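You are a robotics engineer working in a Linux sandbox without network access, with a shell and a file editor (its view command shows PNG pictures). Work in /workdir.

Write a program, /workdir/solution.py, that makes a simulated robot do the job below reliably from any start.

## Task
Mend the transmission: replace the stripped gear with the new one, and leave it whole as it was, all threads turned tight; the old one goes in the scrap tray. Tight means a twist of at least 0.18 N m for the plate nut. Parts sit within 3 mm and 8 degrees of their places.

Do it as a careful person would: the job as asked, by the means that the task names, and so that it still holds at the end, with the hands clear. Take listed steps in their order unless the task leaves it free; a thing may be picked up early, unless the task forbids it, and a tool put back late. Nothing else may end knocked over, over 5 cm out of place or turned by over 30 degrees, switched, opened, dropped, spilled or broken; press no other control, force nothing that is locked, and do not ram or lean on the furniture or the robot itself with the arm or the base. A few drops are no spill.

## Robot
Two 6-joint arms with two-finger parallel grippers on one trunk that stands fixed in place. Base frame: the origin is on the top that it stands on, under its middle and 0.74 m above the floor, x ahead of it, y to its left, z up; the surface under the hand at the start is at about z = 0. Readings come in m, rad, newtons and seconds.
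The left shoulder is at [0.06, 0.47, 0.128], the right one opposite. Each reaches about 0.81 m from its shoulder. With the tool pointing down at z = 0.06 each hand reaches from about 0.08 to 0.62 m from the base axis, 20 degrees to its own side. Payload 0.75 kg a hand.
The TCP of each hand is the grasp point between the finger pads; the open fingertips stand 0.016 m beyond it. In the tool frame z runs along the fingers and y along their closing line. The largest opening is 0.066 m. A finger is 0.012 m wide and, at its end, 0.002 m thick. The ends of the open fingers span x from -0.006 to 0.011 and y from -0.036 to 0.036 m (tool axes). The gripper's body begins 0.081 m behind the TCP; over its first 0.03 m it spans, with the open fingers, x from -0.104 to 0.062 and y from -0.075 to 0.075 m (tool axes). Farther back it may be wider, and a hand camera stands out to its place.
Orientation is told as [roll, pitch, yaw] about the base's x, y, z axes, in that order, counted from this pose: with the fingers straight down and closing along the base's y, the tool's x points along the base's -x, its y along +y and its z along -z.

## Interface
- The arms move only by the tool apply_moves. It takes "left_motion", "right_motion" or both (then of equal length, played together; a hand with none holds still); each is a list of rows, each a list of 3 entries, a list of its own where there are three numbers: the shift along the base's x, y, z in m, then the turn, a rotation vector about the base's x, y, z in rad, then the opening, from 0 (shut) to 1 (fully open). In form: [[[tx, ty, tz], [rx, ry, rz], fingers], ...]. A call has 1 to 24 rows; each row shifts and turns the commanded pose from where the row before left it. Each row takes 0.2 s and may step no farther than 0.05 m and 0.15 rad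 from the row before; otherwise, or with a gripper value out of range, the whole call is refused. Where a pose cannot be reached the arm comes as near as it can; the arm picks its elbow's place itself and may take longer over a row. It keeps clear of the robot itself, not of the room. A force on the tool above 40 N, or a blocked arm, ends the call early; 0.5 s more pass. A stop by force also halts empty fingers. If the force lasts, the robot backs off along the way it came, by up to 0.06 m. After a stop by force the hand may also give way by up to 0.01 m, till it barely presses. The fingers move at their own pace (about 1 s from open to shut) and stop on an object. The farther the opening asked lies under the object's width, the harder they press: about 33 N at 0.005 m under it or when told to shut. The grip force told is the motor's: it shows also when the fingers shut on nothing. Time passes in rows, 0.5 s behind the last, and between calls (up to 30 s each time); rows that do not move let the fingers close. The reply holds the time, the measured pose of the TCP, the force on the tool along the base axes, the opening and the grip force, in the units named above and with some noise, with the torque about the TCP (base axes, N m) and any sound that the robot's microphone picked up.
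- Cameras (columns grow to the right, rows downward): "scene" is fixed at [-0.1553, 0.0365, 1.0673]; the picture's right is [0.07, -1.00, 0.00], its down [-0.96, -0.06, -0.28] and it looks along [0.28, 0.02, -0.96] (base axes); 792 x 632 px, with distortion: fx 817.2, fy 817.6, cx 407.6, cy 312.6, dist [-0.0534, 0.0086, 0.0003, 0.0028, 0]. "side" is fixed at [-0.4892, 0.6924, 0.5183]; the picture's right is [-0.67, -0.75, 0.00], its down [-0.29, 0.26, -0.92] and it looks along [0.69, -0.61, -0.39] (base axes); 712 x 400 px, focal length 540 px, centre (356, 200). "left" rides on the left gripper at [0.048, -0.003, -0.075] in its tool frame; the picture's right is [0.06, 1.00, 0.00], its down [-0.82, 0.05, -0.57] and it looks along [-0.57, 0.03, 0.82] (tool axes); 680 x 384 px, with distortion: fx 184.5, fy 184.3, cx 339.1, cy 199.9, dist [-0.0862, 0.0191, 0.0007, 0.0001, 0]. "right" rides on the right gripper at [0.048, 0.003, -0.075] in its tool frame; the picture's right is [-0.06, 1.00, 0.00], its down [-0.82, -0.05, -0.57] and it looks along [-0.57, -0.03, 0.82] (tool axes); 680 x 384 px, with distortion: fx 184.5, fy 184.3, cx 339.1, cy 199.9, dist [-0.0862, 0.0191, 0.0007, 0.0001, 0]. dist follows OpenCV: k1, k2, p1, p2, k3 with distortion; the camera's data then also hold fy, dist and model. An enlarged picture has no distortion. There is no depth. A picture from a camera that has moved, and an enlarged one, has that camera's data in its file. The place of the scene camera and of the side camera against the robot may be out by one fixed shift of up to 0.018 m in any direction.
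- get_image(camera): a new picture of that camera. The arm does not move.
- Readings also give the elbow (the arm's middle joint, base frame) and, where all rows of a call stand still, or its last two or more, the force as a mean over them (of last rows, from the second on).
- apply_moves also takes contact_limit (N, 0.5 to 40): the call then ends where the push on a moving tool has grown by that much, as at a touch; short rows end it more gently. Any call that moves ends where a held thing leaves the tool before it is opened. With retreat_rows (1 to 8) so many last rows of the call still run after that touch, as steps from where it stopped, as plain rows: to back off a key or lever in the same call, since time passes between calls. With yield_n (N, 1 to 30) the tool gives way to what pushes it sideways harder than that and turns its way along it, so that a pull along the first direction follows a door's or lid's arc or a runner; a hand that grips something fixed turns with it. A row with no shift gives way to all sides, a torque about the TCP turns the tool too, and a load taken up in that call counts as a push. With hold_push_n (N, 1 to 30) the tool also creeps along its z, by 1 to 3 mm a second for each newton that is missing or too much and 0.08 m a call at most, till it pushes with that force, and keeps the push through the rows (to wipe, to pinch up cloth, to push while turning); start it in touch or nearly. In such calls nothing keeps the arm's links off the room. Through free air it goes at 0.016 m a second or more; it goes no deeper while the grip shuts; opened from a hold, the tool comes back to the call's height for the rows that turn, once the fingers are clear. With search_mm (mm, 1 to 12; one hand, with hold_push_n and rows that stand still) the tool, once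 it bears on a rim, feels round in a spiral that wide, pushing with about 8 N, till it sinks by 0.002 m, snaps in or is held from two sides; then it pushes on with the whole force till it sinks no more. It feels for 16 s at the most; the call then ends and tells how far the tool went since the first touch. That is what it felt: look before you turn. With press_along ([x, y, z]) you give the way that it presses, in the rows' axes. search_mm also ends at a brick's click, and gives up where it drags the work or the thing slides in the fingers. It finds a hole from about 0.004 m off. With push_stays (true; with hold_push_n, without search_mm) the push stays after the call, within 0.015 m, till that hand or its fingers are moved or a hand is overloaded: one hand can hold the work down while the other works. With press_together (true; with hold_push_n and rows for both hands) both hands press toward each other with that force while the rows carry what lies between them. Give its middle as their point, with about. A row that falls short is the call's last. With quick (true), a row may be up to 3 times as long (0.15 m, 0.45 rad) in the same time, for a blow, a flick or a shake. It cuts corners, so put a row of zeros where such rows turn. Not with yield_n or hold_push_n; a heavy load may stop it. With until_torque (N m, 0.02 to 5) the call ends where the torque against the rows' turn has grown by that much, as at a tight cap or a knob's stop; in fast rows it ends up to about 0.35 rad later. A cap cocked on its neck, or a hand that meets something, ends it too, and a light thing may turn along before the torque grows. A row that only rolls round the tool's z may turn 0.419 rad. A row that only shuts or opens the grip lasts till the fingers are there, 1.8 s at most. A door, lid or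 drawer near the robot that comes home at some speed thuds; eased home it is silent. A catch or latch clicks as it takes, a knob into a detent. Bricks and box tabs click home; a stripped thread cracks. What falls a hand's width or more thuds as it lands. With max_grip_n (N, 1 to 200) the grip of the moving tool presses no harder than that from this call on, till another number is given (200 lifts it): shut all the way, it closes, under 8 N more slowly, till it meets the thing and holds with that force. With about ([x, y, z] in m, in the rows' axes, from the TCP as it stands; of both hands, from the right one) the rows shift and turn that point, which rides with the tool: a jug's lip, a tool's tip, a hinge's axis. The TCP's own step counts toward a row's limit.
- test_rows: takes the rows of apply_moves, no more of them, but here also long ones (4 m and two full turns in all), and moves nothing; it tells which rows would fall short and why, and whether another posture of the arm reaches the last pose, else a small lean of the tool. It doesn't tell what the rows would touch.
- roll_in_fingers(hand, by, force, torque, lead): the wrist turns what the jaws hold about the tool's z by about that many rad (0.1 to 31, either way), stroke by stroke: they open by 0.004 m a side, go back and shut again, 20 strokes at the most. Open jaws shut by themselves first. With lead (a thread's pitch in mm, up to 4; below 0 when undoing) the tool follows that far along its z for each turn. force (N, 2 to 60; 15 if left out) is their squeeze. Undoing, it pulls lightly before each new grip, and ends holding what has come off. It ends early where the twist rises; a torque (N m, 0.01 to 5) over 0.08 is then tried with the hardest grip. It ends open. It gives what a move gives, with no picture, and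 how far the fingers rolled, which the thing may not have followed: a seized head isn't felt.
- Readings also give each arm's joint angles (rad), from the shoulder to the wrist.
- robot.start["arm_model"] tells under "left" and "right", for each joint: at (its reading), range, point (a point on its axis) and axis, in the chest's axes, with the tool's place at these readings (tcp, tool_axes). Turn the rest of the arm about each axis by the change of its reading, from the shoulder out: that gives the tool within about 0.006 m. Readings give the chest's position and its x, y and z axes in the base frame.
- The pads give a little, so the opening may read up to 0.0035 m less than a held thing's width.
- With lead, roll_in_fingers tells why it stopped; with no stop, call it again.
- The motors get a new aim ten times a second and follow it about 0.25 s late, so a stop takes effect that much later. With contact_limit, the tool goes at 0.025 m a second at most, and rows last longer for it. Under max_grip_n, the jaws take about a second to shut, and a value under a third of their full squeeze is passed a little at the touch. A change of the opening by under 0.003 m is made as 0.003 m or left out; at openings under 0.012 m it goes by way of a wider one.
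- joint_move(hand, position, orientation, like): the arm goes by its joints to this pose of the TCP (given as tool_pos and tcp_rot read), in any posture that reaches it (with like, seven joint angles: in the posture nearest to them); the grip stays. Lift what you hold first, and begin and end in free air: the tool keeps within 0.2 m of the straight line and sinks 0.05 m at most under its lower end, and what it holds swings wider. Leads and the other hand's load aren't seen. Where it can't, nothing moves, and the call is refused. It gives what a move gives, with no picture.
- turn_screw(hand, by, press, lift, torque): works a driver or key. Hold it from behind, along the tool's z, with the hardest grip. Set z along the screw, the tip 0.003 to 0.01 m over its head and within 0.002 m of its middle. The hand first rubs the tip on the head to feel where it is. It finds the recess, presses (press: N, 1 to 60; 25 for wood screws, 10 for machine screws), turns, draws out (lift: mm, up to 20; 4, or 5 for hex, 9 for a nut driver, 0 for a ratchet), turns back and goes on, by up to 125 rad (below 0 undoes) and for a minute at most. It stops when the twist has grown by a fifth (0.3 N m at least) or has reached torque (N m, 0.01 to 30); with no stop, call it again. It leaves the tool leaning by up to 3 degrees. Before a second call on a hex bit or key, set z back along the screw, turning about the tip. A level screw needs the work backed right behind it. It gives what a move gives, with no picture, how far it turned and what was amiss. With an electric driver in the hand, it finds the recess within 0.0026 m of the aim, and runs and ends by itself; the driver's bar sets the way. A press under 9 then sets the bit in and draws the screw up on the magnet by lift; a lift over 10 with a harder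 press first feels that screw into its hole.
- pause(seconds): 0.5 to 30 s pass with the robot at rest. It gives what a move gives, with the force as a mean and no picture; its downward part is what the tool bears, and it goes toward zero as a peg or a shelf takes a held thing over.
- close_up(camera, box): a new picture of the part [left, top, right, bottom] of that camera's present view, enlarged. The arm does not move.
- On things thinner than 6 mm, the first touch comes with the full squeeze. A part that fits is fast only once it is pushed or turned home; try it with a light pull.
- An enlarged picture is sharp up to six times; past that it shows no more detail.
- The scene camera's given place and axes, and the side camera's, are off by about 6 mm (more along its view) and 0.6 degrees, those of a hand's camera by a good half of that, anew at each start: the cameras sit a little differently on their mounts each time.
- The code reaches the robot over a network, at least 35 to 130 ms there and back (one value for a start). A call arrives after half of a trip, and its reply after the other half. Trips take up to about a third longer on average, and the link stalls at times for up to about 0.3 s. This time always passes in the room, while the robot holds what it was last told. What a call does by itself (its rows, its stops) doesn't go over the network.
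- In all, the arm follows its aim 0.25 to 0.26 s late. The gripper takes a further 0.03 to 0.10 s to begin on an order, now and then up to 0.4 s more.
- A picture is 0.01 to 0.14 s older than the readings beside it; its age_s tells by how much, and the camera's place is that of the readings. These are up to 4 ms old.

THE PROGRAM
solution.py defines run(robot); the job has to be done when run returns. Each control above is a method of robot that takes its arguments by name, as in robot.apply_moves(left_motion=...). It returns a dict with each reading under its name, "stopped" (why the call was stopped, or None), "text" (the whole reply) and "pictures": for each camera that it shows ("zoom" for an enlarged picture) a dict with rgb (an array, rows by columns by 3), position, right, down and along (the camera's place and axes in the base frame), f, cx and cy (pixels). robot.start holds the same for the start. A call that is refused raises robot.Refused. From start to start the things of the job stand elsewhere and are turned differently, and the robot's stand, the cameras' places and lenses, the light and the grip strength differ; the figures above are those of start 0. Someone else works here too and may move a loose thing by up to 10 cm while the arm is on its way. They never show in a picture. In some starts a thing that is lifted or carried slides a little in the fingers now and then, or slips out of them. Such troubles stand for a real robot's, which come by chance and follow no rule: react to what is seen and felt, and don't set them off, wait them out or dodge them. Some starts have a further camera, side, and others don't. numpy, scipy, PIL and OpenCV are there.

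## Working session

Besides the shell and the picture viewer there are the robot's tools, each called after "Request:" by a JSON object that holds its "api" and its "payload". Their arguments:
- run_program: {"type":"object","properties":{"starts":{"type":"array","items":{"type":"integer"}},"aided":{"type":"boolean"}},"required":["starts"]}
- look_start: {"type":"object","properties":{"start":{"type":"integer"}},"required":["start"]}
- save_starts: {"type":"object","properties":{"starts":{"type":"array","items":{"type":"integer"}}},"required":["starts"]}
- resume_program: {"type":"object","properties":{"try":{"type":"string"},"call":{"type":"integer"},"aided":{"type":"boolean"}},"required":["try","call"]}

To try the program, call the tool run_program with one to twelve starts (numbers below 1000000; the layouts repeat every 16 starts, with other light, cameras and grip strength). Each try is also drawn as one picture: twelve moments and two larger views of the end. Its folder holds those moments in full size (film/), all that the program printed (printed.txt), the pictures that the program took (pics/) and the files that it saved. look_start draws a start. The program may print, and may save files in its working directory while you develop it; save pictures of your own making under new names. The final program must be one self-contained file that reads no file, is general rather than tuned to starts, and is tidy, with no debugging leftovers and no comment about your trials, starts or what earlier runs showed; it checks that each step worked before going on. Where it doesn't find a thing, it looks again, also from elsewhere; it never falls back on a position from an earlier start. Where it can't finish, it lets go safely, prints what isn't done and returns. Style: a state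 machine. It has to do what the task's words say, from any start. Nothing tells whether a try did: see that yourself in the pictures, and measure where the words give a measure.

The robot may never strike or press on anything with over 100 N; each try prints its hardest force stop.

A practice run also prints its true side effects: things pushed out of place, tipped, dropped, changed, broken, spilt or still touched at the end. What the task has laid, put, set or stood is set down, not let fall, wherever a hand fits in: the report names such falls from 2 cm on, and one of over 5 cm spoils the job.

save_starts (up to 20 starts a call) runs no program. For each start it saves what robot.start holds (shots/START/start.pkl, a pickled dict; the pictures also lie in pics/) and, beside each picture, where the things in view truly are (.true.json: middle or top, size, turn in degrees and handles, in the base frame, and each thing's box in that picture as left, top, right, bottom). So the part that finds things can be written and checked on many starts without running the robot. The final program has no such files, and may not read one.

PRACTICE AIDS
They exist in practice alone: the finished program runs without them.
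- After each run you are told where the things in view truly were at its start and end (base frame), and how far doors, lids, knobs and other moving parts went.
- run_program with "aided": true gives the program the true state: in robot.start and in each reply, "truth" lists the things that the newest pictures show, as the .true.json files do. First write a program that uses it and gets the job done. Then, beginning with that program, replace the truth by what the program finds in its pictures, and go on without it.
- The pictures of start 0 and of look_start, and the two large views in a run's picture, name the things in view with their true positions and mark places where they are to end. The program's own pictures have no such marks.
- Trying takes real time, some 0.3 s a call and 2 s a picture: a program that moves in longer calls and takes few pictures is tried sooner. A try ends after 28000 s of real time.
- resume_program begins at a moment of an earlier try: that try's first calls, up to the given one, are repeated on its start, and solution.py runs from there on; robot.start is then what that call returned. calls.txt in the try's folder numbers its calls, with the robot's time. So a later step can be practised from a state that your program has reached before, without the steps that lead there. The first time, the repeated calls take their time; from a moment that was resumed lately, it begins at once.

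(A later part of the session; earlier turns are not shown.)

Request:
{"api": "run_program", "payload": {"starts": [210,211,212,213,7316,48221,160999,271828,414213,577215,693147,918273]}}

```text
start 210: the program ran to its end; ended at 787 s after 878 calls; force stops 0; side effects: none; picture: runs/049_start210/film.png
truly, at the start (base frame, m): lower sleeve middle [0.14, 0.036, 0.077], turned -90.0 degrees; new gear middle [0.023, 0.311, 0.006], turned -24.0 degrees; brass pinion middle [0.14, 0.074, 0.094], turned -90.0 degrees; output gear middle [0.14, 0.036, 0.09], turned -90.0 degrees; gear spacer middle [0.14, 0.036, 0.102], turned -90.0 degrees; bearing plate middle [0.14, 0.06, 0.112], turned -90.0 degrees; output pulley middle [0.14, 0.036, 0.126], turned -90.0 degrees; plate nut middle [0.14, 0.146, 0.127], turned -90.0 degrees; plate nut middle [0.14, -0.026, 0.127], turned -90.0 degrees; shaft keeper middle [0.14, 0.036, 0.144], turned -90.0 degrees; stripped gear middle [0.14, 0.074, 0.076], turned -90.0 degrees; scrap tray top [0.225, -0.22, 0.004], turned -90.0 degrees; leaflet middle [0.284, 0.321, 0.133], turned -91.0 degrees; scrap tray middle [0.225, -0.22, 0.013], turned -90.0 degrees; pine blank middle [0.4, -0.24, 0.01], turned 91.0 degrees; cordless driver middle [0.533, 0.187, 0.028], turned 90.0 degrees
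truly, at the end (base frame, m): lower sleeve middle [0.14, 0.036, 0.077], turned -90.0 degrees; new gear middle [0.023, 0.311, 0.006], turned -24.0 degrees; brass pinion middle [0.131, 0.293, 0.012], turned -90.0 degrees; output gear middle [0.124, -0.186, 0.006], turned 1.0 degrees; gear spacer middle [0.189, -0.317, 0.005], turned -90.0 degrees; bearing plate middle [0.049, -0.217, 0.005], turned -89.0 degrees; output pulley middle [-0.03, -0.257, 0.009], turned -130.0 degrees; plate nut middle [-0.01, 0.222, 0.01], turned 176.0 degrees; plate nut middle [-0.03, -0.196, 0.01], turned 44.0 degrees; shaft keeper middle [0.111, -0.276, 0.008], turned 1.0 degrees; stripped gear middle [0.142, 0.075, 0.121], turned -86.0 degrees; scrap tray top [0.225, -0.22, 0.004], turned -90.0 degrees; leaflet middle [0.284, 0.321, 0.133], turned -91.0 degrees; scrap tray middle [0.225, -0.22, 0.013], turned -90.0 degrees; pine blank middle [0.4, -0.35, 0.01], turned 83.0 degrees; pine blank middle [0.4, -0.24, 0.01], turned 91.0 degrees
truly, parts that move: wood screw turns from 0 (shut) to 3240 (open) degrees: 0 at the start, 0 to 0 on the way, 0 at the end; cordless driver trigger slides from 0 (shut) to 7 (open) mm: -0 at the start, -0 to -0 on the way, -0 at the end
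scrap: the right arm was stopped: stopped in row 3 (right hand): the held thing left the tool; the commanded pose is now the measured one
find: the old gear is not to be seen
find: the old gear is not to be seen
find: the old gear is not to be seen
find: the old gear is not to be seen
find: the old gear is not to be seen
find: the old gear is not to be seen
find: the old gear is not to be seen
find: the old gear is not to be seen
find: the old gear is not to be seen
find: the old gear is not to be seen
find: the old gear is not to be seen
find: the old gear is not to be seen
find: the old gear is not to be seen
find: the old gear is not to be seen
Not done: the old gear is not off and put aside.
Not done: the new gear is not in, and the transmission is not put together again.

start 211: the program ran to its end; ended at 1058 s after 803 calls; force stops 0; side effects: none; picture: runs/049_start211/film.png
truly, at the start (base frame, m): new gear middle [0.077, 0.296, 0.006], turned 34.0 degrees; brass pinion middle [0.14, 0.074, 0.094], turned -90.0 degrees; output gear middle [0.14, 0.036, 0.09], turned -90.0 degrees; bearing plate middle [0.14, 0.06, 0.112], turned -90.0 degrees; output pulley middle [0.14, 0.036, 0.126], turned -90.0 degrees; plate nut middle [0.14, 0.146, 0.127], turned -90.0 degrees; plate nut middle [0.14, -0.026, 0.127], turned -90.0 degrees; shaft keeper middle [0.14, 0.036, 0.144], turned -90.0 degrees; stripped gear middle [0.14, 0.074, 0.076], turned -90.0 degrees; scrap tray top [0.225, -0.22, 0.004], turned -90.0 degrees; pine blank middle [0.4, -0.35, 0.01], turned 83.0 degrees; leaflet middle [0.29, 0.317, 0.133], turned -87.0 degrees; cordless driver middle [0.533, 0.187, 0.028], turned 90.0 degrees; pine blank middle [0.4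, -0.24, 0.01], turned 91.0 degrees; wood screw middle [0.57, -0.21, 0.076], turned to 0.0 degrees (shut 0.0, open 3240.0); wood block middle [0.226, -0.7, 0.039], turned -125.0 degrees
truly, at the end (base frame, m): new gear middle [0.14, 0.073, 0.076], turned 30.0 degrees; brass pinion middle [0.14, 0.074, 0.094], turned -90.0 degrees; output gear middle [0.14, 0.036, 0.09], turned 30.0 degrees; bearing plate middle [0.141, 0.061, 0.112], turned -90.0 degrees; output pulley middle [0.14, 0.036, 0.126], turned -91.0 degrees; plate nut middle [0.14, 0.146, 0.127], turned 155.0 degrees; plate nut middle [0.14, -0.026, 0.127], turned 19.0 degrees; shaft keeper middle [0.14, 0.036, 0.144], turned -89.0 degrees; stripped gear middle [0.227, -0.212, 0.01], turned 109.0 degrees; scrap tray top [0.225, -0.22, 0.004], turned -90.0 degrees; leaflet middle [0.29, 0.317, 0.133], turned -87.0 degrees; scrap tray middle [0.225, -0.22, 0.013], turned -90.0 degrees; pine blank middle [0.4, -0.35, 0.01], turned 83.0 degrees; pine blank middle [0.4, -0.24, 0.01], turned 91.0 degrees; parts bin middle [0.207, -0.675, 0.045], turned 145.0 degrees; cordless driver trigger middle [0.496, 0.187, 0.028], slid to -0.0 (shut 0.0, open 0.007)
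truly, parts that move: wood screw turns from 0 (shut) to 3240 (open) degrees: 0 at the start, 0 to 0 on the way, 0 at the end; wood screw turns from 0 (shut) to 3240 (open) degrees: 0 at the start, 0 to 0 on the way, 0 at the end; wood screw turns from 0 (shut) to 3240 (open) degrees: 0 at the start, 0 to 0 on the way, 0 at the end; cordless driver trigger slides from 0 (shut) to 7 (open) mm: -0 at the start, -0 to -0 on the way, -0 at the end
pick_up: the output gear is not where it lay
The transmission is mended and the stripped gear lies in the scrap tray.

start 212: the program ran to its end; ended at 1070 s after 802 calls; force stops 0; side effects: none; picture: runs/049_start212/film.png
truly, at the start (base frame, m): lower sleeve middle [0.14, 0.036, 0.077], turned -90.0 degrees; new gear middle [0.075, 0.309, 0.006], turned 80.0 degrees; brass pinion middle [0.14, 0.074, 0.094], turned -90.0 degrees; output gear middle [0.14, 0.036, 0.09], turned -90.0 degrees; bearing plate middle [0.14, 0.06, 0.112], turned -90.0 degrees; output pulley middle [0.14, 0.036, 0.126], turned -90.0 degrees; plate nut middle [0.14, 0.146, 0.127], turned -90.0 degrees; plate nut middle [0.14, -0.026, 0.127], turned -90.0 degrees; shaft keeper middle [0.14, 0.036, 0.144], turned -90.0 degrees; stripped gear middle [0.14, 0.074, 0.076], turned -90.0 degrees; scrap tray top [0.225, -0.22, 0.004], turned -90.0 degrees; leaflet middle [0.298, 0.283, 0.133], turned -88.0 degrees; scrap tray middle [0.225, -0.22, 0.013], turned -90.0 degrees; pine blank middle [0.4, -0.24, 0.01], turned 91.0 degrees; cordless driver middle [0.533, 0.188, 0.028], turned 90.0 degrees; wood screw middle [0.57, -0.21, 0.076], turned to 0.0 degrees (shut 0.0, open 3240.0)
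truly, at the end (base frame, m): lower sleeve middle [0.14, 0.036, 0.077], turned -90.0 degrees; new gear middle [0.14, 0.073, 0.076], turned 90.0 degrees; brass pinion middle [0.14, 0.074, 0.094], turned -90.0 degrees; output gear middle [0.14, 0.036, 0.09], turned -90.0 degrees; bearing plate middle [0.14, 0.061, 0.112], turned -90.0 degrees; output pulley middle [0.14, 0.036, 0.126], turned -90.0 degrees; plate nut middle [0.14, 0.146, 0.127], turned 151.0 degrees; plate nut middle [0.14, -0.026, 0.127], turned 24.0 degrees; shaft keeper middle [0.14, 0.036, 0.144], turned -90.0 degrees; stripped gear middle [0.227, -0.212, 0.01], turned 107.0 degrees; scrap tray top [0.225, -0.22, 0.004], turned -90.0 degrees; leaflet middle [0.298, 0.283, 0.133], turned -88.0 degrees; scrap tray middle [0.225, -0.22, 0.013], turned -90.0 degrees; pine blank middle [0.4, -0.35, 0.01], turned 83.0 degrees; pine blank middle [0.4, -0.24, 0.01], turned 91.0 degrees; parts bin middle [0.207, -0.675, 0.045], turned 145.0 degrees
truly, parts that move: wood screw turns from 0 (shut) to 3240 (open) degrees: 0 at the start, 0 to 0 on the way, 0 at the end; cordless driver trigger slides from 0 (shut) to 7 (open) mm: -0 at the start, -0 to -0 on the way, -0 at the end
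The transmission is mended and the stripped gear lies in the scrap tray.

start 213: the program ran to its end; ended at 1126 s after 835 calls; force stops 0; side effects: none; picture: runs/049_start213/film.png
truly, at the start (base frame, m): new gear middle [0.008, 0.297, 0.006], turned -91.0 degrees; brass pinion middle [0.14, 0.074, 0.094], turned -90.0 degrees; output gear middle [0.14, 0.036, 0.09], turned -90.0 degrees; bearing plate middle [0.14, 0.06, 0.112], turned -90.0 degrees; output pulley middle [0.14, 0.036, 0.126], turned -90.0 degrees; plate nut middle [0.14, 0.146, 0.127], turned -90.0 degrees; plate nut middle [0.14, -0.026, 0.127], turned -90.0 degrees; shaft keeper middle [0.14, 0.036, 0.144], turned -90.0 degrees; stripped gear middle [0.14, 0.074, 0.076], turned -90.0 degrees; scrap tray top [0.225, -0.22, 0.004], turned -90.0 degrees; scrap tray middle [0.225, -0.22, 0.013], turned -90.0 degrees; leaflet middle [0.299, 0.317, 0.133], turned -89.0 degrees; pine blank middle [0.4, -0.24, 0.01], turned 91.0 degrees; cordless driver trigger middle [0.496, 0.187, 0.028], slid to -0.0 (shut 0.0, open 0.007); cordless driver middle [0.533, 0.187, 0.028], turned 90.0 degrees; wood screw middle [0.57, -0.09, 0.076], turned to 0.0 degrees (shut 0.0, open 3240.0)
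truly, at the end (base frame, m): new gear middle [0.14, 0.074, 0.076], turned -90.0 degrees; brass pinion middle [0.14, 0.073, 0.094], turned -150.0 degrees; output gear middle [0.14, 0.036, 0.09], turned -90.0 degrees; bearing plate middle [0.14, 0.06, 0.112], turned -90.0 degrees; output pulley middle [0.14, 0.035, 0.126], turned -89.0 degrees; plate nut middle [0.14, 0.146, 0.127], turned 149.0 degrees; plate nut middle [0.14, -0.026, 0.127], turned 16.0 degrees; shaft keeper middle [0.14, 0.036, 0.144], turned -90.0 degrees; stripped gear middle [0.228, -0.21, 0.01], turned 114.0 degrees; scrap tray top [0.225, -0.219, 0.004], turned -90.0 degrees; leaflet middle [0.299, 0.317, 0.133], turned -89.0 degrees; scrap tray middle [0.225, -0.219, 0.013], turned -90.0 degrees; pine blank middle [0.4, -0.35, 0.01], turned 83.0 degrees; pine blank middle [0.4, -0.24, 0.01], turned 91.0 degrees; parts bin middle [0.207, -0.675, 0.045], turned 145.0 degrees
truly, parts that move: cordless driver trigger slides from 0 (shut) to 7 (open) mm: -0 at the start, -0 to -0 on the way, -0 at the end; wood screw turns from 0 (shut) to 3240 (open) degrees: 0 at the start, 0 to 0 on the way, 0 at the end
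pick_up: the pinion is not where it lay
The transmission is mended and the stripped gear lies in the scrap tray.

start 7316: the program ran to its end; ended at 1071 s after 804 calls; force stops 0; side effects: none; picture: runs/049_start7316/film.png
truly, at the start (base frame, m): lower sleeve middle [0.14, 0.036, 0.077], turned -90.0 degrees; new gear middle [0.075, 0.309, 0.006], turned 80.0 degrees; brass pinion middle [0.14, 0.074, 0.094], turned -90.0 degrees; output gear middle [0.14, 0.036, 0.09], turned -90.0 degrees; bearing plate middle [0.14, 0.06, 0.112], turned -90.0 degrees; output pulley middle [0.14, 0.036, 0.126], turned -90.0 degrees; plate nut middle [0.14, 0.146, 0.127], turned -90.0 degrees; plate nut middle [0.14, -0.026, 0.127], turned -90.0 degrees; shaft keeper middle [0.14, 0.036, 0.144], turned -90.0 degrees; stripped gear middle [0.14, 0.074, 0.076], turned -90.0 degrees; scrap tray top [0.225, -0.22, 0.004], turned -90.0 degrees; leaflet middle [0.298, 0.283, 0.133], turned -88.0 degrees; scrap tray middle [0.225, -0.22, 0.013], turned -90.0 degrees; pine blank middle [0.4, -0.24, 0.01], turned 91.0 degrees; cordless driver middle [0.533, 0.187, 0.028], turned 90.0 degrees; wood screw middle [0.57, -0.21, 0.076], turned to 0.0 degrees (shut 0.0, open 3240.0)
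truly, at the end (base frame, m): lower sleeve middle [0.14, 0.036, 0.077], turned -90.0 degrees; new gear middle [0.14, 0.073, 0.076], turned 90.0 degrees; brass pinion middle [0.14, 0.073, 0.094], turned -91.0 degrees; output gear middle [0.14, 0.036, 0.09], turned -90.0 degrees; bearing plate middle [0.14, 0.061, 0.112], turned -90.0 degrees; output pulley middle [0.14, 0.036, 0.126], turned -89.0 degrees; plate nut middle [0.14, 0.146, 0.127], turned 151.0 degrees; plate nut middle [0.14, -0.026, 0.127], turned 18.0 degrees; shaft keeper middle [0.14, 0.036, 0.144], turned -66.0 degrees; stripped gear middle [0.227, -0.221, 0.01], turned 118.0 degrees; scrap tray top [0.226, -0.219, 0.004], turned -90.0 degrees; leaflet middle [0.298, 0.283, 0.133], turned -88.0 degrees; scrap tray middle [0.226, -0.219, 0.013], turned -90.0 degrees; pine blank middle [0.4, -0.35, 0.01], turned 83.0 degrees; pine blank middle [0.4, -0.24, 0.01], turned 91.0 degrees; parts bin middle [0.207, -0.675, 0.045], turned 145.0 degrees
truly, parts that move: wood screw turns from 0 (shut) to 3240 (open) degrees: 0 at the start, 0 to 0 on the way, 0 at the end; cordless driver trigger slides from 0 (shut) to 7 (open) mm: -0 at the start, -0 to -0 on the way, -0 at the end
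lift_off: the right arm was stopped: stopped in row 3 (right hand): the held thing left the tool; the commanded pose is now the measured one
The transmission is mended and the stripped gear lies in the scrap tray.

start 48221: the program ran to its end; ended at 1141 s after 826 calls; force stops 0; side effects: none; picture: runs/049_start48221/film.png
truly, at the start (base frame, m): lower sleeve middle [0.14, 0.036, 0.077], turned -90.0 degrees; new gear middle [0.066, 0.318, 0.006], turned 89.0 degrees; brass pinion middle [0.14, 0.074, 0.094], turned -90.0 degrees; output gear middle [0.14, 0.036, 0.09], turned -90.0 degrees; bearing plate middle [0.14, 0.06, 0.112], turned -90.0 degrees; output pulley middle [0.14, 0.036, 0.126], turned -90.0 degrees; plate nut middle [0.14, 0.146, 0.127], turned -90.0 degrees; plate nut middle [0.14, -0.026, 0.127], turned -90.0 degrees; shaft keeper middle [0.14, 0.036, 0.144], turned -90.0 degrees; stripped gear middle [0.14, 0.074, 0.076], turned -90.0 degrees; scrap tray top [0.225, -0.22, 0.004], turned -90.0 degrees; leaflet middle [0.294, 0.337, 0.133], turned -87.0 degrees; pine blank middle [0.4, -0.35, 0.01], turned 83.0 degrees; driver chuck middle [0.45, 0.281, 0.028], turned to 0.0 degrees (shut 0.0, open 360.0); cordless driver middle [0.533, 0.187, 0.028], turned 90.0 degrees; wood block middle [0.226, -0.7, 0.039], turned -125.0 degrees
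truly, at the end (base frame, m): lower sleeve middle [0.14, 0.036, 0.077], turned -90.0 degrees; new gear middle [0.14, 0.074, 0.076], turned 90.0 degrees; brass pinion middle [0.14, 0.074, 0.094], turned -90.0 degrees; output gear middle [0.14, 0.036, 0.09], turned -90.0 degrees; bearing plate middle [0.14, 0.059, 0.112], turned -90.0 degrees; output pulley middle [0.14, 0.036, 0.126], turned -89.0 degrees; plate nut middle [0.14, 0.146, 0.127], turned 145.0 degrees; plate nut middle [0.14, -0.026, 0.127], turned 19.0 degrees; shaft keeper middle [0.14, 0.036, 0.144], turned -90.0 degrees; stripped gear middle [0.225, -0.219, 0.01], turned 117.0 degrees; scrap tray top [0.225, -0.22, 0.004], turned -90.0 degrees; leaflet middle [0.294, 0.337, 0.133], turned -87.0 degrees; scrap tray middle [0.225, -0.22, 0.013], turned -90.0 degrees; pine blank middle [0.4, -0.35, 0.01], turned 83.0 degrees; pine blank middle [0.4, -0.24, 0.01], turned 91.0 degrees; driver chuck middle [0.45, 0.281, 0.028], turned to 0.0 degrees (shut 0.0, open 360.0)
truly, parts that move: driver chuck turns from 0 (shut) to 360 (open) degrees: 0 at the start, 0 to 0 on the way, 0 at the end; wood screw turns from 0 (shut) to 3240 (open) degrees: 0 at the start, 0 to 0 on the way, 0 at the end; cordless driver trigger slides from 0 (shut) to 7 (open) mm: -0 at the start, -0 to -0 on the way, -0 at the end
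pick_up: the right arm was stopped: stopped in row 4 (right hand): the held thing left the tool; the commanded pose is now the measured one
The transmission is mended and the stripped gear lies in the scrap tray.

start 160999: the program ran to its end; ended at 1068 s after 811 calls; force stops 0; side effects: none; picture: runs/049_start160999/film.png
truly, at the start (base frame, m): new gear middle [0.113, 0.305, 0.006], turned -131.0 degrees; output gear middle [0.14, 0.036, 0.09], turned -90.0 degrees; bearing plate middle [0.14, 0.06, 0.112], turned -90.0 degrees; output pulley middle [0.14, 0.036, 0.126], turned -90.0 degrees; plate nut middle [0.14, 0.146, 0.127], turned -90.0 degrees; plate nut middle [0.14, -0.026, 0.127], turned -90.0 degrees; shaft keeper middle [0.14, 0.036, 0.144], turned -90.0 degrees; stripped gear middle [0.14, 0.074, 0.076], turned -90.0 degrees; scrap tray top [0.225, -0.22, 0.004], turned -90.0 degrees; scrap tray middle [0.225, -0.22, 0.013], turned -90.0 degrees; leaflet middle [0.306, 0.349, 0.133], turned -90.0 degrees; pine blank middle [0.4, -0.24, 0.01], turned 91.0 degrees; driver chuck middle [0.45, 0.281, 0.028], turned to 0.0 degrees (shut 0.0, open 360.0); cordless driver middle [0.533, 0.188, 0.028], turned 90.0 degrees; wood screw middle [0.57, -0.09, 0.076], turned to 0.0 degrees (shut 0.0, open 3240.0); pine blank middle [0.4, -0.35, 0.01], turned 83.0 degrees
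truly, at the end (base frame, m): new gear middle [0.14, 0.074, 0.076], turned -150.0 degrees; output gear middle [0.14, 0.036, 0.09], turned -90.0 degrees; bearing plate middle [0.14, 0.06, 0.112], turned -90.0 degrees; output pulley middle [0.14, 0.036, 0.126], turned -90.0 degrees; plate nut middle [0.14, 0.146, 0.127], turned 153.0 degrees; plate nut middle [0.14, -0.026, 0.127], turned 23.0 degrees; shaft keeper middle [0.14, 0.036, 0.144], turned -91.0 degrees; stripped gear middle [0.224, -0.219, 0.01], turned 109.0 degrees; scrap tray top [0.225, -0.22, 0.004], turned -90.0 degrees; leaflet middle [0.306, 0.349, 0.133], turned -90.0 degrees; scrap tray middle [0.225, -0.22, 0.013], turned -90.0 degrees; pine blank middle [0.4, -0.35, 0.01], turned 83.0 degrees; pine blank middle [0.4, -0.24, 0.01], turned 91.0 degrees; parts bin middle [0.207, -0.675, 0.045], turned 145.0 degrees
truly, parts that move: driver chuck turns from 0 (shut) to 360 (open) degrees: 0 at the start, 0 to 0 on the way, 0 at the end; wood screw turns from 0 (shut) to 3240 (open) degrees: 0 at the start, 0 to 0 on the way, 0 at the end; wood screw turns from 0 (shut) to 3240 (open) degrees: 0 at the start, 0 to 0 on the way, 0 at the end; wood screw turns from 0 (shut) to 3240 (open) degrees: 0 at the start, 0 to 0 on the way, 0 at the end; cordless driver trigger slides from 0 (shut) to 7 (open) mm: -0 at the start, -0 to -0 on the way, -0 at the end
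pick_up: the pinion is not where it lay
The transmission is mended and the stripped gear lies in the scrap tray.

start 271828: the program ran to its end; ended at 1069 s after 806 calls; force stops 0; side effects: none; picture: runs/049_start271828/film.png
truly, at the start (base frame, m): lower sleeve middle [0.14, 0.036, 0.077], turned -90.0 degrees; new gear middle [0.075, 0.309, 0.006], turned 80.0 degrees; brass pinion middle [0.14, 0.074, 0.094], turned -90.0 degrees; output gear middle [0.14, 0.036, 0.09], turned -90.0 degrees; bearing plate middle [0.14, 0.06, 0.112], turned -90.0 degrees; output pulley middle [0.14, 0.036, 0.126], turned -90.0 degrees; plate nut middle [0.14, 0.146, 0.127], turned -90.0 degrees; plate nut middle [0.14, -0.026, 0.127], turned -90.0 degrees; shaft keeper middle [0.14, 0.036, 0.144], turned -90.0 degrees; stripped gear middle [0.14, 0.074, 0.076], turned -90.0 degrees; scrap tray top [0.225, -0.22, 0.004], turned -90.0 degrees; leaflet middle [0.298, 0.283, 0.133], turned -88.0 degrees; scrap tray middle [0.225, -0.22, 0.013], turned -90.0 degrees; pine blank middle [0.4, -0.24, 0.01], turned 91.0 degrees; cordless driver middle [0.533, 0.187, 0.028], turned 90.0 degrees; wood screw middle [0.57, -0.09, 0.076], turned to 0.0 degrees (shut 0.0, open 3240.0)
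truly, at the end (base frame, m): lower sleeve middle [0.14, 0.036, 0.077], turned -90.0 degrees; new gear middle [0.14, 0.073, 0.076], turned 90.0 degrees; brass pinion middle [0.14, 0.074, 0.094], turned -90.0 degrees; output gear middle [0.14, 0.036, 0.09], turned -90.0 degrees; bearing plate middle [0.14, 0.061, 0.112], turned -90.0 degrees; output pulley middle [0.14, 0.035, 0.126], turned -90.0 degrees; plate nut middle [0.14, 0.146, 0.127], turned 157.0 degrees; plate nut middle [0.14, -0.026, 0.127], turned -135.0 degrees; shaft keeper middle [0.14, 0.036, 0.144], turned -90.0 degrees; stripped gear middle [0.227, -0.212, 0.01], turned 119.0 degrees; scrap tray top [0.225, -0.219, 0.004], turned -90.0 degrees; leaflet middle [0.298, 0.283, 0.133], turned -88.0 degrees; scrap tray middle [0.225, -0.219, 0.013], turned -90.0 degrees; pine blank middle [0.4, -0.35, 0.01], turned 83.0 degrees; pine blank middle [0.4, -0.24, 0.01], turned 91.0 degrees; parts bin middle [0.207, -0.675, 0.045], turned 145.0 degrees
truly, parts that move: wood screw turns from 0 (shut) to 3240 (open) degrees: 0 at the start, 0 to 0 on the way, 0 at the end; cordless driver trigger slides from 0 (shut) to 7 (open) mm: -0 at the start, -0 to -0 on the way, -0 at the end
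The transmission is mended and the stripped gear lies in the scrap tray.

start 414213: the program ran to its end; ended at 1062 s after 783 calls; force stops 0; side effects: none; picture: runs/049_start414213/film.png
truly, at the start (base frame, m): lower sleeve middle [0.14, 0.036, 0.077], turned -90.0 degrees; new gear middle [0.008, 0.297, 0.006], turned -91.0 degrees; brass pinion middle [0.14, 0.074, 0.094], turned -90.0 degrees; output gear middle [0.14, 0.036, 0.09], turned -90.0 degrees; gear spacer middle [0.14, 0.036, 0.102], turned -90.0 degrees; bearing plate middle [0.14, 0.06, 0.112], turned -90.0 degrees; output pulley middle [0.14, 0.036, 0.126], turned -90.0 degrees; plate nut middle [0.14, 0.146, 0.127], turned -90.0 degrees; plate nut middle [0.14, -0.026, 0.127], turned -90.0 degrees; shaft keeper middle [0.14, 0.036, 0.144], turned -90.0 degrees; stripped gear middle [0.14, 0.074, 0.076], turned -90.0 degrees; scrap tray top [0.225, -0.22, 0.004], turned -90.0 degrees; leaflet middle [0.299, 0.317, 0.133], turned -89.0 degrees; scrap tray middle [0.225, -0.22, 0.013], turned -90.0 degrees; pine blank middle [0.4, -0.24, 0.01], turned 91.0 degrees; driver chuck middle [0.45, 0.281, 0.028], turned to 0.0 degrees (shut 0.0, open 360.0)
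truly, at the end (base frame, m): lower sleeve middle [0.14, 0.036, 0.077], turned -90.0 degrees; new gear middle [0.14, 0.074, 0.076], turned -90.0 degrees; brass pinion middle [0.14, 0.074, 0.094], turned -90.0 degrees; output gear middle [0.14, 0.036, 0.09], turned -90.0 degrees; gear spacer middle [0.14, 0.036, 0.102], turned -115.0 degrees; bearing plate middle [0.14, 0.061, 0.112], turned -90.0 degrees; output pulley middle [0.14, 0.036, 0.126], turned -90.0 degrees; plate nut middle [0.14, 0.146, 0.127], turned 139.0 degrees; plate nut middle [0.14, -0.026, 0.127], turned -14.0 degrees; shaft keeper middle [0.14, 0.036, 0.144], turned -91.0 degrees; stripped gear middle [0.227, -0.212, 0.01], turned 118.0 degrees; scrap tray top [0.225, -0.219, 0.004], turned -90.0 degrees; leaflet middle [0.299, 0.317, 0.133], turned -89.0 degrees; scrap tray middle [0.225, -0.219, 0.013], turned -90.0 degrees; pine blank middle [0.4, -0.35, 0.01], turned 83.0 degrees; pine blank middle [0.4, -0.24, 0.01], turned 91.0 degrees
truly, parts that move: driver chuck turns from 0 (shut) to 360 (open) degrees: 0 at the start, 0 to 0 on the way, 0 at the end; wood screw turns from 0 (shut) to 3240 (open) degrees: 0 at the start, 0 to 0 on the way, 0 at the end; cordless driver trigger slides from 0 (shut) to 7 (open) mm: -0 at the start, -0 to -0 on the way, -0 at the end
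The transmission is mended and the stripped gear lies in the scrap tray.

start 577215: the program ran to its end; ended at 1109 s after 852 calls; force stops 0; side effects: none; picture: runs/049_start577215/film.png
truly, at the start (base frame, m): new gear middle [0.027, 0.19, 0.006], turned -70.0 degrees; brass pinion middle [0.14, 0.074, 0.094], turned -90.0 degrees; output gear middle [0.14, 0.036, 0.09], turned -90.0 degrees; bearing plate middle [0.14, 0.06, 0.112], turned -90.0 degrees; output pulley middle [0.14, 0.036, 0.126], turned -90.0 degrees; plate nut middle [0.14, 0.146, 0.127], turned -90.0 degrees; plate nut middle [0.14, -0.026, 0.127], turned -90.0 degrees; shaft keeper middle [0.14, 0.036, 0.144], turned -90.0 degrees; stripped gear middle [0.14, 0.074, 0.076], turned -90.0 degrees; scrap tray top [0.225, -0.22, 0.004], turned -90.0 degrees; leaflet middle [0.301, 0.257, 0.133], turned -90.0 degrees; scrap tray middle [0.225, -0.22, 0.013], turned -90.0 degrees; pine blank middle [0.4, -0.24, 0.01], turned 91.0 degrees; cordless driver trigger middle [0.496, 0.187, 0.028], slid to -0.0 (shut 0.0, open 0.007); cordless driver middle [0.533, 0.188, 0.028], turned 90.0 degrees; wood screw middle [0.57, -0.09, 0.076], turned to 0.0 degrees (shut 0.0, open 3240.0)
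truly, at the end (base frame, m): new gear middle [0.14, 0.074, 0.076], turned -90.0 degrees; brass pinion middle [0.14, 0.074, 0.094], turned -90.0 degrees; output gear middle [0.14, 0.036, 0.09], turned -90.0 degrees; bearing plate middle [0.14, 0.061, 0.112], turned -90.0 degrees; output pulley middle [0.14, 0.036, 0.126], turned -89.0 degrees; plate nut middle [0.14, 0.146, 0.127], turned -173.0 degrees; plate nut middle [0.14, -0.026, 0.127], turned 2.0 degrees; shaft keeper middle [0.14, 0.036, 0.144], turned -89.0 degrees; stripped gear middle [0.225, -0.211, 0.01], turned 118.0 degrees; scrap tray top [0.225, -0.22, 0.004], turned -90.0 degrees; leaflet middle [0.301, 0.257, 0.133], turned -90.0 degrees; scrap tray middle [0.225, -0.22, 0.013], turned -90.0 degrees; pine blank middle [0.4, -0.35, 0.01], turned 83.0 degrees; pine blank middle [0.4, -0.24, 0.01], turned 91.0 degrees; cordless driver trigger middle [0.496, 0.187, 0.028], slid to -0.0 (shut 0.0, open 0.007); parts bin middle [0.207, -0.675, 0.045], turned 145.0 degrees
truly, parts that move: cordless driver trigger slides from 0 (shut) to 7 (open) mm: -0 at the start, -0 to -0 on the way, -0 at the end; wood screw turns from 0 (shut) to 3240 (open) degrees: 0 at the start, 0 to 0 on the way, 0 at the end
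pick_up: the new gear is not where it lay
The transmission is mended and the stripped gear lies in the scrap tray.

start 693147: the program ran to its end; ended at 1055 s after 820 calls; force stops 0; side effects: none; picture: runs/049_start693147/film.png
truly, at the start (base frame, m): new gear middle [0.006, 0.294, 0.006], turned -174.0 degrees; brass pinion middle [0.14, 0.074, 0.094], turned -90.0 degrees; output gear middle [0.14, 0.036, 0.09], turned -90.0 degrees; bearing plate middle [0.14, 0.06, 0.112], turned -90.0 degrees; output pulley middle [0.14, 0.036, 0.126], turned -90.0 degrees; plate nut middle [0.14, 0.146, 0.127], turned -90.0 degrees; plate nut middle [0.14, -0.026, 0.127], turned -90.0 degrees; shaft keeper middle [0.14, 0.036, 0.144], turned -90.0 degrees; stripped gear middle [0.14, 0.074, 0.076], turned -90.0 degrees; scrap tray top [0.225, -0.22, 0.004], turned -90.0 degrees; leaflet middle [0.309, 0.335, 0.133], turned -90.0 degrees; scrap tray middle [0.225, -0.22, 0.013], turned -90.0 degrees; pine blank middle [0.4, -0.24, 0.01], turned 91.0 degrees; cordless driver middle [0.533, 0.188, 0.028], turned 90.0 degrees; driver chuck middle [0.45, 0.281, 0.028], turned to 0.0 degrees (shut 0.0, open 360.0); wood screw middle [0.57, -0.09, 0.076], turned to 0.0 degrees (shut 0.0, open 3240.0)
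truly, at the end (base frame, m): new gear middle [0.14, 0.074, 0.076], turned -149.0 degrees; brass pinion middle [0.14, 0.074, 0.094], turned -90.0 degrees; output gear middle [0.14, 0.036, 0.09], turned -90.0 degrees; bearing plate middle [0.14, 0.06, 0.112], turned -90.0 degrees; output pulley middle [0.14, 0.035, 0.126], turned -90.0 degrees; plate nut middle [0.14, 0.146, 0.127], turned 171.0 degrees; plate nut middle [0.14, -0.026, 0.127], turned 16.0 degrees; shaft keeper middle [0.14, 0.036, 0.144], turned -89.0 degrees; stripped gear middle [0.226, -0.211, 0.01], turned 111.0 degrees; scrap tray top [0.225, -0.22, 0.004], turned -90.0 degrees; leaflet middle [0.309, 0.335, 0.133], turned -90.0 degrees; scrap tray middle [0.225, -0.22, 0.013], turned -90.0 degrees; pine blank middle [0.4, -0.35, 0.01], turned 83.0 degrees; pine blank middle [0.4, -0.24, 0.01], turned 91.0 degrees; parts bin middle [0.207, -0.675, 0.045], turned 145.0 degrees
truly, parts that move: driver chuck turns from 0 (shut) to 360 (open) degrees: 0 at the start, 0 to 0 on the way, 0 at the end; wood screw turns from 0 (shut) to 3240 (open) degrees: 0 at the start, 0 to 0 on the way, 0 at the end; cordless driver trigger slides from 0 (shut) to 7 (open) mm: -0 at the start, -0 to -0 on the way, -0 at the end
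pick_up: the output gear is not where it lay
The transmission is mended and the stripped gear lies in the scrap tray.

start 918273: the program ran to its end; ended at 1122 s after 846 calls; force stops 0; side effects: none; picture: runs/049_start918273/film.png
truly, at the start (base frame, m): lower sleeve middle [0.14, 0.036, 0.077], turned -90.0 degrees; new gear middle [0.131, 0.242, 0.006], turned -10.0 degrees; brass pinion middle [0.14, 0.074, 0.094], turned -90.0 degrees; output gear middle [0.14, 0.036, 0.09], turned -90.0 degrees; bearing plate middle [0.14, 0.06, 0.112], turned -90.0 degrees; output pulley middle [0.14, 0.036, 0.126], turned -90.0 degrees; plate nut middle [0.14, 0.146, 0.127], turned -90.0 degrees; plate nut middle [0.14, -0.026, 0.127], turned -90.0 degrees; shaft keeper middle [0.14, 0.036, 0.144], turned -90.0 degrees; stripped gear middle [0.14, 0.074, 0.076], turned -90.0 degrees; scrap tray top [0.225, -0.22, 0.004], turned -90.0 degrees; leaflet middle [0.292, 0.328, 0.133], turned -90.0 degrees; scrap tray middle [0.225, -0.22, 0.013], turned -90.0 degrees; cordless driver middle [0.533, 0.188, 0.028], turned 90.0 degrees; pine blank middle [0.4, -0.24, 0.01], turned 91.0 degrees; wood screw middle [0.57, -0.09, 0.076], turned to 0.0 degrees (shut 0.0, open 3240.0)
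truly, at the end (base frame, m): lower sleeve middle [0.14, 0.036, 0.077], turned -90.0 degrees; new gear middle [0.14, 0.074, 0.076], turned 90.0 degrees; brass pinion middle [0.14, 0.074, 0.094], turned -90.0 degrees; output gear middle [0.14, 0.036, 0.09], turned -90.0 degrees; bearing plate middle [0.139, 0.06, 0.112], turned -90.0 degrees; output pulley middle [0.14, 0.036, 0.126], turned -89.0 degrees; plate nut middle [0.14, 0.146, 0.127], turned 155.0 degrees; plate nut middle [0.14, -0.026, 0.127], turned 19.0 degrees; shaft keeper middle [0.14, 0.036, 0.144], turned -90.0 degrees; stripped gear middle [0.225, -0.209, 0.01], turned 108.0 degrees; scrap tray top [0.226, -0.219, 0.004], turned -90.0 degrees; leaflet middle [0.292, 0.328, 0.133], turned -90.0 degrees; scrap tray middle [0.226, -0.219, 0.013], turned -90.0 degrees; pine blank middle [0.4, -0.35, 0.01], turned 83.0 degrees; pine blank middle [0.4, -0.24, 0.01], turned 91.0 degrees; parts bin middle [0.207, -0.675, 0.045], turned 145.0 degrees
truly, parts that move: wood screw turns from 0 (shut) to 3240 (open) degrees: 0 at the start, 0 to 0 on the way, 0 at the end; wood screw turns from 0 (shut) to 3240 (open) degrees: 0 at the start, 0 to 0 on the way, 0 at the end; wood screw turns from 0 (shut) to 3240 (open) degrees: 0 at the start, 0 to 0 on the way, 0 at the end; cordless driver trigger slides from 0 (shut) to 7 (open) mm: -0 at the start, -0 to -0 on the way, -0 at the end
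grip_on_rig: the fingers read 0.0437 m on the pulley
pick_up: the spacer is not where it lay
The transmission is mended and the stripped gear lies in the scrap tray.
```

View /workdir/runs/049_start210/film.png

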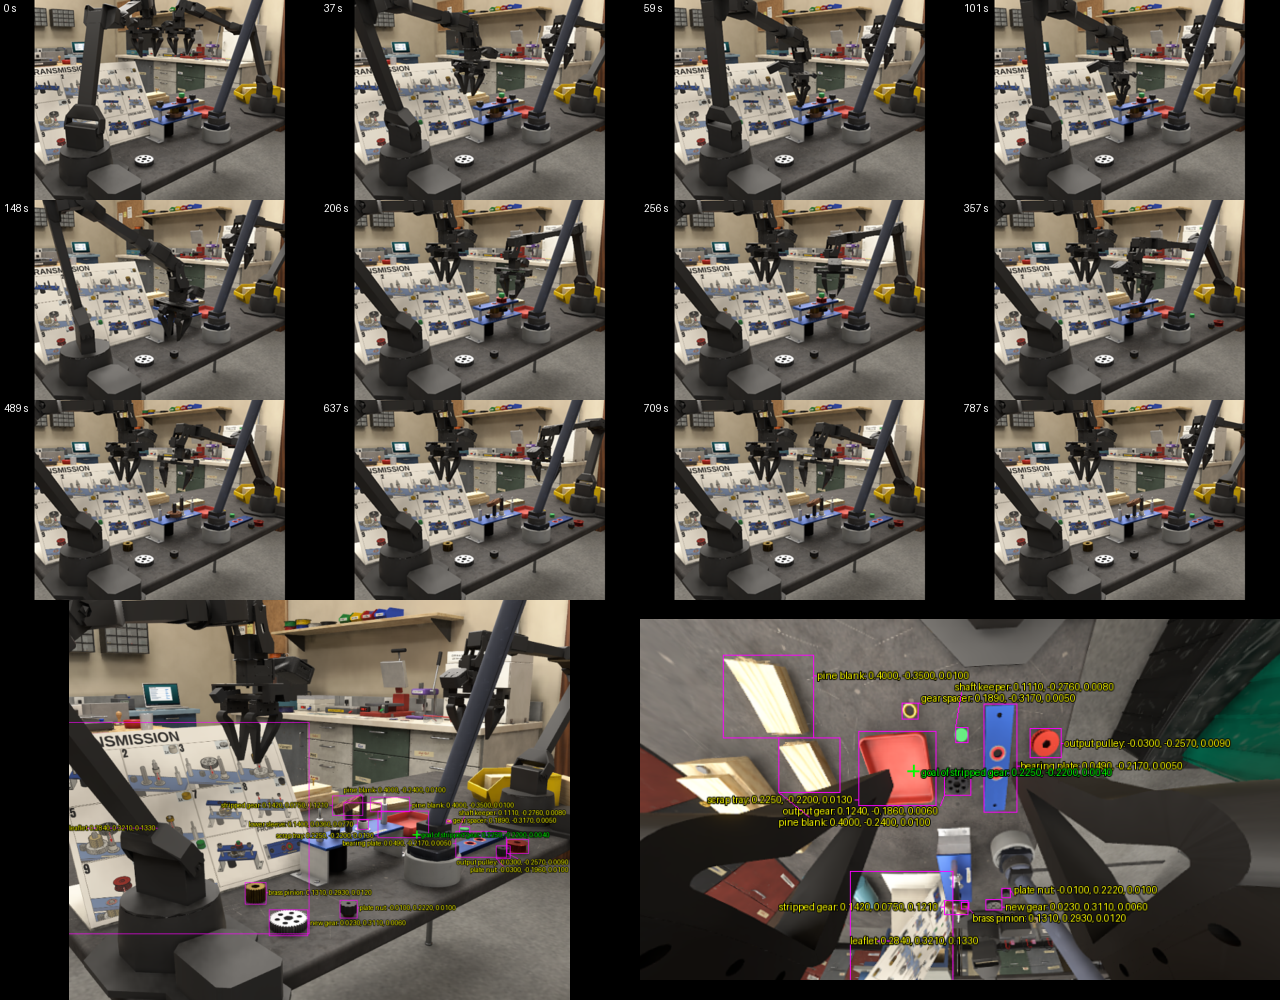

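```bash
cd /workdir && ls runs/049_start210/pics | wc -l; sed -n '395,450p' runs/049_start210/calls.txt | tr '\n' ';'; echo; ls runs/049_start210/pics | grep png | sed -n '60,100p' | tr '\n' ' '
```

```text
888
395 514.7 s close_up;396 514.9 s close_up;397 517.3 s apply_moves;398 518.5 s apply_moves;399 518.6 s close_up;400 518.8 s close_up;401 518.9 s close_up;402 519.1 s close_up;403 519.3 s close_up;404 520.5 s apply_moves;405 521.9 s apply_moves;406 522.0 s close_up;407 522.2 s close_up;408 522.3 s close_up;409 522.5 s close_up;410 522.7 s close_up;411 524.4 s apply_moves;412 524.4 s close_up;413 524.6 s close_up;414 524.8 s close_up;415 525.0 s close_up;416 525.2 s close_up;417 527.5 s apply_moves;418 527.6 s close_up;419 527.8 s close_up;420 528.0 s close_up;421 528.1 s close_up;422 528.3 s close_up;423 531.1 s apply_moves;424 531.1 s close_up;425 531.2 s close_up;426 533.9 s apply_moves;427 534.0 s close_up;428 534.2 s close_up;429 534.4 s close_up;430 534.5 s close_up;431 534.7 s close_up;432 537.2 s apply_moves;433 538.2 s apply_moves;434 538.3 s close_up;435 538.5 s close_up;436 538.7 s close_up;437 538.9 s close_up;438 539.0 s close_up;439 540.1 s apply_moves;440 541.5 s apply_moves;441 541.6 s close_up;442 541.8 s close_up;443 542.0 s close_up;444 542.1 s close_up;445 542.3 s close_up;446 544.0 s apply_moves;447 544.1 s close_up;448 544.3 s close_up;449 544.5 s close_up;450 544.6 s close_up;
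386_zoom.png 396_zoom.png 401_zoom.png 408_zoom.png 413_zoom.png 415_zoom.png 427_zoom.png 433_zoom.png 434_zoom.png 436_zoom.png 437_zoom.png 438_zoom.png 439_zoom.png 440_zoom.png 444_zoom.png 445_zoom.png 446_zoom.png 447_zoom.png 448_zoom.png 451_zoom.png 452_zoom.png 453_zoom.png 454_zoom.png 455_zoom.png 457_zoom.png 458_zoom.png 459_zoom.png 460_zoom.png 461_zoom.png 463_zoom.png 464_zoom.png 465_zoom.png 466_zoom.png 467_zoom.png 469_zoom.png 470_zoom.png 472_zoom.png 473_zoom.png 474_zoom.png 475_zoom.png 476_zoom.png 
```

```bash
cd /workdir && sed -n '340,394p' runs/049_start210/calls.txt | tr '\n' ';'; echo; ls runs/049_start210/pics | grep png | sed -n '42,60p' | tr '\n' ' '; cat src/sheet.py; cat src/show.py; cat src/slips.py
```

```text
340 456.8 s apply_moves;341 458.8 s apply_moves;342 458.8 s close_up;343 460.8 s apply_moves;344 460.9 s close_up;345 462.1 s apply_moves;346 462.8 s apply_moves;347 464.6 s apply_moves;348 465.8 s apply_moves;349 467.0 s apply_moves;350 468.2 s apply_moves;351 469.3 s apply_moves;352 470.5 s apply_moves;353 470.6 s close_up;354 471.6 s apply_moves;355 474.8 s apply_moves;356 474.8 s test_rows;357 475.6 s apply_moves;358 475.7 s close_up;359 476.9 s apply_moves;360 477.7 s apply_moves;361 478.9 s apply_moves;362 480.0 s apply_moves;363 482.0 s apply_moves;364 483.6 s apply_moves;365 483.6 s close_up;366 485.5 s apply_moves;367 486.5 s apply_moves;368 489.4 s apply_moves;369 489.5 s close_up;370 491.9 s apply_moves;371 491.9 s close_up;372 493.3 s apply_moves;373 494.1 s apply_moves;374 494.9 s apply_moves;375 495.8 s apply_moves;376 496.5 s apply_moves;377 497.3 s apply_moves;378 499.4 s apply_moves;379 500.6 s apply_moves;380 501.8 s apply_moves;381 502.9 s apply_moves;382 504.1 s apply_moves;383 504.1 s close_up;384 506.2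 s apply_moves;385 507.6 s apply_moves;386 509.3 s apply_moves;387 510.1 s joint_move;388 511.4 s apply_moves;389 511.4 s close_up;390 511.5 s close_up;391 514.1 s apply_moves;392 514.2 s close_up;393 514.4 s close_up;394 514.5 s close_up;
276_zoom.png 283_zoom.png 287_zoom.png 290_zoom.png 302_zoom.png 309_zoom.png 317_zoom.png 321_zoom.png 323_zoom.png 336_zoom.png 341_zoom.png 349_zoom.png 352_zoom.png 354_zoom.png 366_zoom.png 372_zoom.png 380_zoom.png 384_zoom.png 386_zoom.png import sys
from PIL import Image, ImageDraw
def sheet(files,out,cols=2,w=None,label=True):
    ims=[Image.open(f).convert('RGB') for f in files]
    if w: ims=[i.resize((w,int(i.height*w/i.width)),Image.LANCZOS) for i in ims]
    W=max(i.width for i in ims);rows=[ims[i:i+cols] for i in range(0,len(ims),cols)]
    H=[max(i.height for i in r) for r in rows]
    S=Image.new('RGB',(W*cols,sum(H)));y=0;k=0
    for r,h in zip(rows,H):
        for j,i in enumerate(r):
            S.paste(i,(j*W,y))
            if label: ImageDraw.Draw(S).text((j*W+3,y+2),files[k].split('/')[-1][:-4],fill=(255,255,0))
            k+=1
        y+=h
    S.save(out)
if __name__=='__main__':
    sheet(sys.argv[4:],sys.argv[1],int(sys.argv[2]),int(sys.argv[3]) or None)
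import pickle,sys,numpy as np
from PIL import Image, ImageDraw
def sheet_imgs(ims,labels,out,cols=2,w=None):
    ims=[Image.fromarray(np.uint8(i)) if not isinstance(i,Image.Image) else i for i in ims]
    if w: ims=[i.resize((w,int(i.height*w/i.width)),Image.LANCZOS) for i in ims]
    W=max(i.width for i in ims);rows=[ims[i:i+cols] for i in range(0,len(ims),cols)]
    H=[max(i.height for i in r) for r in rows]
    S=Image.new('RGB',(W*cols,sum(H)));y=0;k=0
    for r,h in zip(rows,H):
        for j,i in enumerate(r):
            S.paste(i,(j*W,y));ImageDraw.Draw(S).text((j*W+3,y+2),str(labels[k]),fill=(255,255,0));k+=1
        y+=h
    S.save(out)
if __name__=='__main__':
    D=pickle.load(open(sys.argv[1]+'/data.pkl','rb'))
    if len(sys.argv)==2:
        print([(i,d['tag'],d['side'][0]) for i,d in enumerate(D)])
    else:
        idx=[int(a) for a in sys.argv[4:]]
        sheet_imgs([D[i]['pic']['rgb'] for i in idx],['%d %s %s'%(i,D[i]['tag'],D[i]['side']) for i in idx],'/tmp/s.png',int(sys.argv[2]),int(sys.argv[3]) or None)
import glob,re,sys
for d in sorted(glob.glob('runs/0[2-9]*_start*')):
    try: L=open(d+'/log.txt').read().split('\n')
    except: continue
    if not L[0].split()[1:2] in (['l'],['r']) and '=====' not in L[0]: continue
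    part='';seen=set()
    for i,l in enumerate(L):
        if l.startswith('====='): part=' '.join(l.split()[3:]); st=l.split()[2]
        if l.startswith('!!!!!') and ('left the tool' in l or 'slipped' in l):
            j=i-1
            while ' load ' not in L[j]: j-=1
            m=re.search(r'load (\[[^\]]*\])',L[j]).group(1)
            k=j-1
            while k>0 and not re.match(r'\d+ [lr] ',L[k]): k-=1
            m0=re.search(r'(\[[^\]]*\])',L[k]).group(1)
            nxt=next((x for x in L[i+1:] if ('sight_lying '+part+' True' in x) or 'foot_on_rig' in x or x.startswith('!!!!!')),'')
            at=re.search(r' at (\[[^\]]*\])',nxt)
            print(d[5:],st,part,'| from',m0,'load',m,'->',at.group(1) if at else nxt[:70])
```

```bash
cd /workdir && ls runs/049_start210/pics | grep -c png; ls runs/049_start210/pics | grep "^3[89]" | tr '\n' ' '; python3 src/sheet.py /tmp/s.png 2 600 runs/049_start210/pics/384_zoom.png runs/049_start210/pics/386_zoom.png runs/049_start210/pics/396_zoom.png runs/049_start210/pics/401_zoom.png; python3 src/slips.py | cut -c1-200 | tail -32
```

```text
444
380_zoom.json 380_zoom.png 384_zoom.json 384_zoom.png 386_zoom.json 386_zoom.png 396_zoom.json 396_zoom.png 024_start109 park left nut | from [-25.3 290.4 191.1] load [-25.9 289.7  35.5] -> [-27.1 288.7   0. ]
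024_start112 check_grasp right nut | from [  62.6 -206.2   23.8] load [  62.5 -204.    26.2] -> [ 124.6 -179.4    0. ]
024_start113 fit output gear | from [ -18.  -282.2   42.8] load [ -16.6 -283.4  172.1] -> !!!!! 532 find the output gear is not to be seen
024_start114 park spacer | from [ 194.  -329.7  192.2] load [ 194.6 -330.3   81.5] -> [ 193.7 -331.3    0. ]
026_start113 park plate | from [  65.8 -220.    28.9] load [  65.4 -220.     9.6] -> [  64.3 -220.2    0. ]
026_start125 fit new gear | from [ 61.1 317.7 178. ] load [127.2 260.6  66. ] -> [103.9 270.1   0. ]
026_start128 lift_off output gear | from [145.7  35.6 112.6] load [145.2  36.8  97.7] -> 319     foot_on_rig output gear True share 0.92 n 165 strain 0.3 fits 
028_start134 lift_off pulley | from [128.4  30.8 159.6] load [128.4  29.9 154.7] -> 222     foot_on_rig pulley True share 0.84 n 57 strain 1.2 fits 1 1.2s
028_start134 park pulley | from [127.9  28.7 189.1] load [133.8 -88.8 151.7] -> [ 107.7 -316.4    0. ]
028_start135 park plate | from [146.1  56.6 194. ] load [146.   55.5 175.4] -> 258     foot_on_rig plate True share 0.89 n 195 strain 2.0 fits 1 1.3s
028_start136 pick_up plate | from [  66.7 -219.1   17.8] load [  66.7 -218.3   27.8] -> [  67.7 -218.4    0. ]
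028_start136 fit plate | from [  67.4 -218.8   43.1] load [  67.9 -218.8  102.5] -> [  68.2 -218.1    0. ]
029_start134 park plate | from [128.2  54.  182.1] load [133.2 -62.  164.7] -> [222.6 -61.3   0. ]
029_start147 fit new gear | from [ 74.8 300.9  39.7] load [ 77.  301.3 129.4] -> [ 76.  300.3   0. ]
029_start148 lift_off pinion | from [140.6  72.3 136.9] load [140.7  72.5 112.3] -> 358     foot_on_rig pinion True share 1.00 n 96 strain 0.1 fits 1 1.0s
034_start152 check_grasp left nut | from [142.6 149.1 153.3] load [143.2 148.  138.9] -> [-26.  288.8  -0. ]
034_start152 lift_off pulley | from [145.7  37.3 165.8] load [146.4  37.1 156.8] -> 237     foot_on_rig pulley True share 0.84 n 57 strain 0.9 fits 1 1.1s
034_start154 pick_up pinion | from [135.2 290.7  24.1] load [136.2 289.4  24.8] -> [134.9 291.1   0. ]
034_start155 lift_off output gear | from [128.1  31.3 123.5] load [128.   32.2 106.9] -> 315     foot_on_rig output gear True share 0.94 n 169 strain 0.5 fits 
034_start159 park output gear | from [136.2  40.6 190.9] load [138.6 -99.4 122.8] -> !!!!! 348 find the output gear is not to be seen
034_start161 lift_off old gear | from [150.4  78.5  87.6] load [149.7  79.6  86. ] -> 381     foot_on_rig old gear True share 0.86 n 192 strain 0.1 fits 1 1
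034_start162 park left nut | from [144.8 143.8 190. ] load [140.6 252.5  62.6] -> [139.3 243.1   0. ]
034_start162 lift_off old gear | from [143.6  70.5 138.2] load [144.2  72.4 131.3] -> 397     foot_on_rig old gear True share 0.87 n 194 strain 0.4 fits 1 1
034_start162 fit plate | from [  52.  -219.3  128.5] load [ 140.8 -249.5  147.4] -> [ 149.6 -248.9    0. ]
036_start162 park plate | from [  53.5 -221.   129.3] load [  57.2 -220.8   33.5] -> [  54.3 -220.2    0. ]
036_start169 fit pinion | from [134.7 290.2  50.2] load [135.1 289.3  60.1] -> [102.5 288.6   0. ]
036_start169 fit plate | from [  54.2 -220.4   43.1] load [  52.7 -219.7   86.9] -> [  51.5 -219.7    0. ]
036_start173 fit plate | from [  55.9 -220.4   41. ] load [  56.2 -222.5   85.1] -> [  56.7 -222.5    0. ]
038_start190 park spacer | from [ 182.8 -319.    83.9] load [ 184.2 -321.5   32.9] -> [ 183.2 -321.8    0. ]
038_start196 park left nut | from [119.3 210.2 145.4] load [ 41.  243.1  59.2] -> [ 73.4 229.5   0. ]
038_start197 fit plate | from [  55.5 -220.7   42.3] load [  55.6 -219.4  113.9] -> [  57.9 -220.4    0. ]
045_start180 pick_up plate | from [  56.1 -226.8   17.5] load [  56.9 -227.3   25.9] -> [  57.6 -227.6    0. ]
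```

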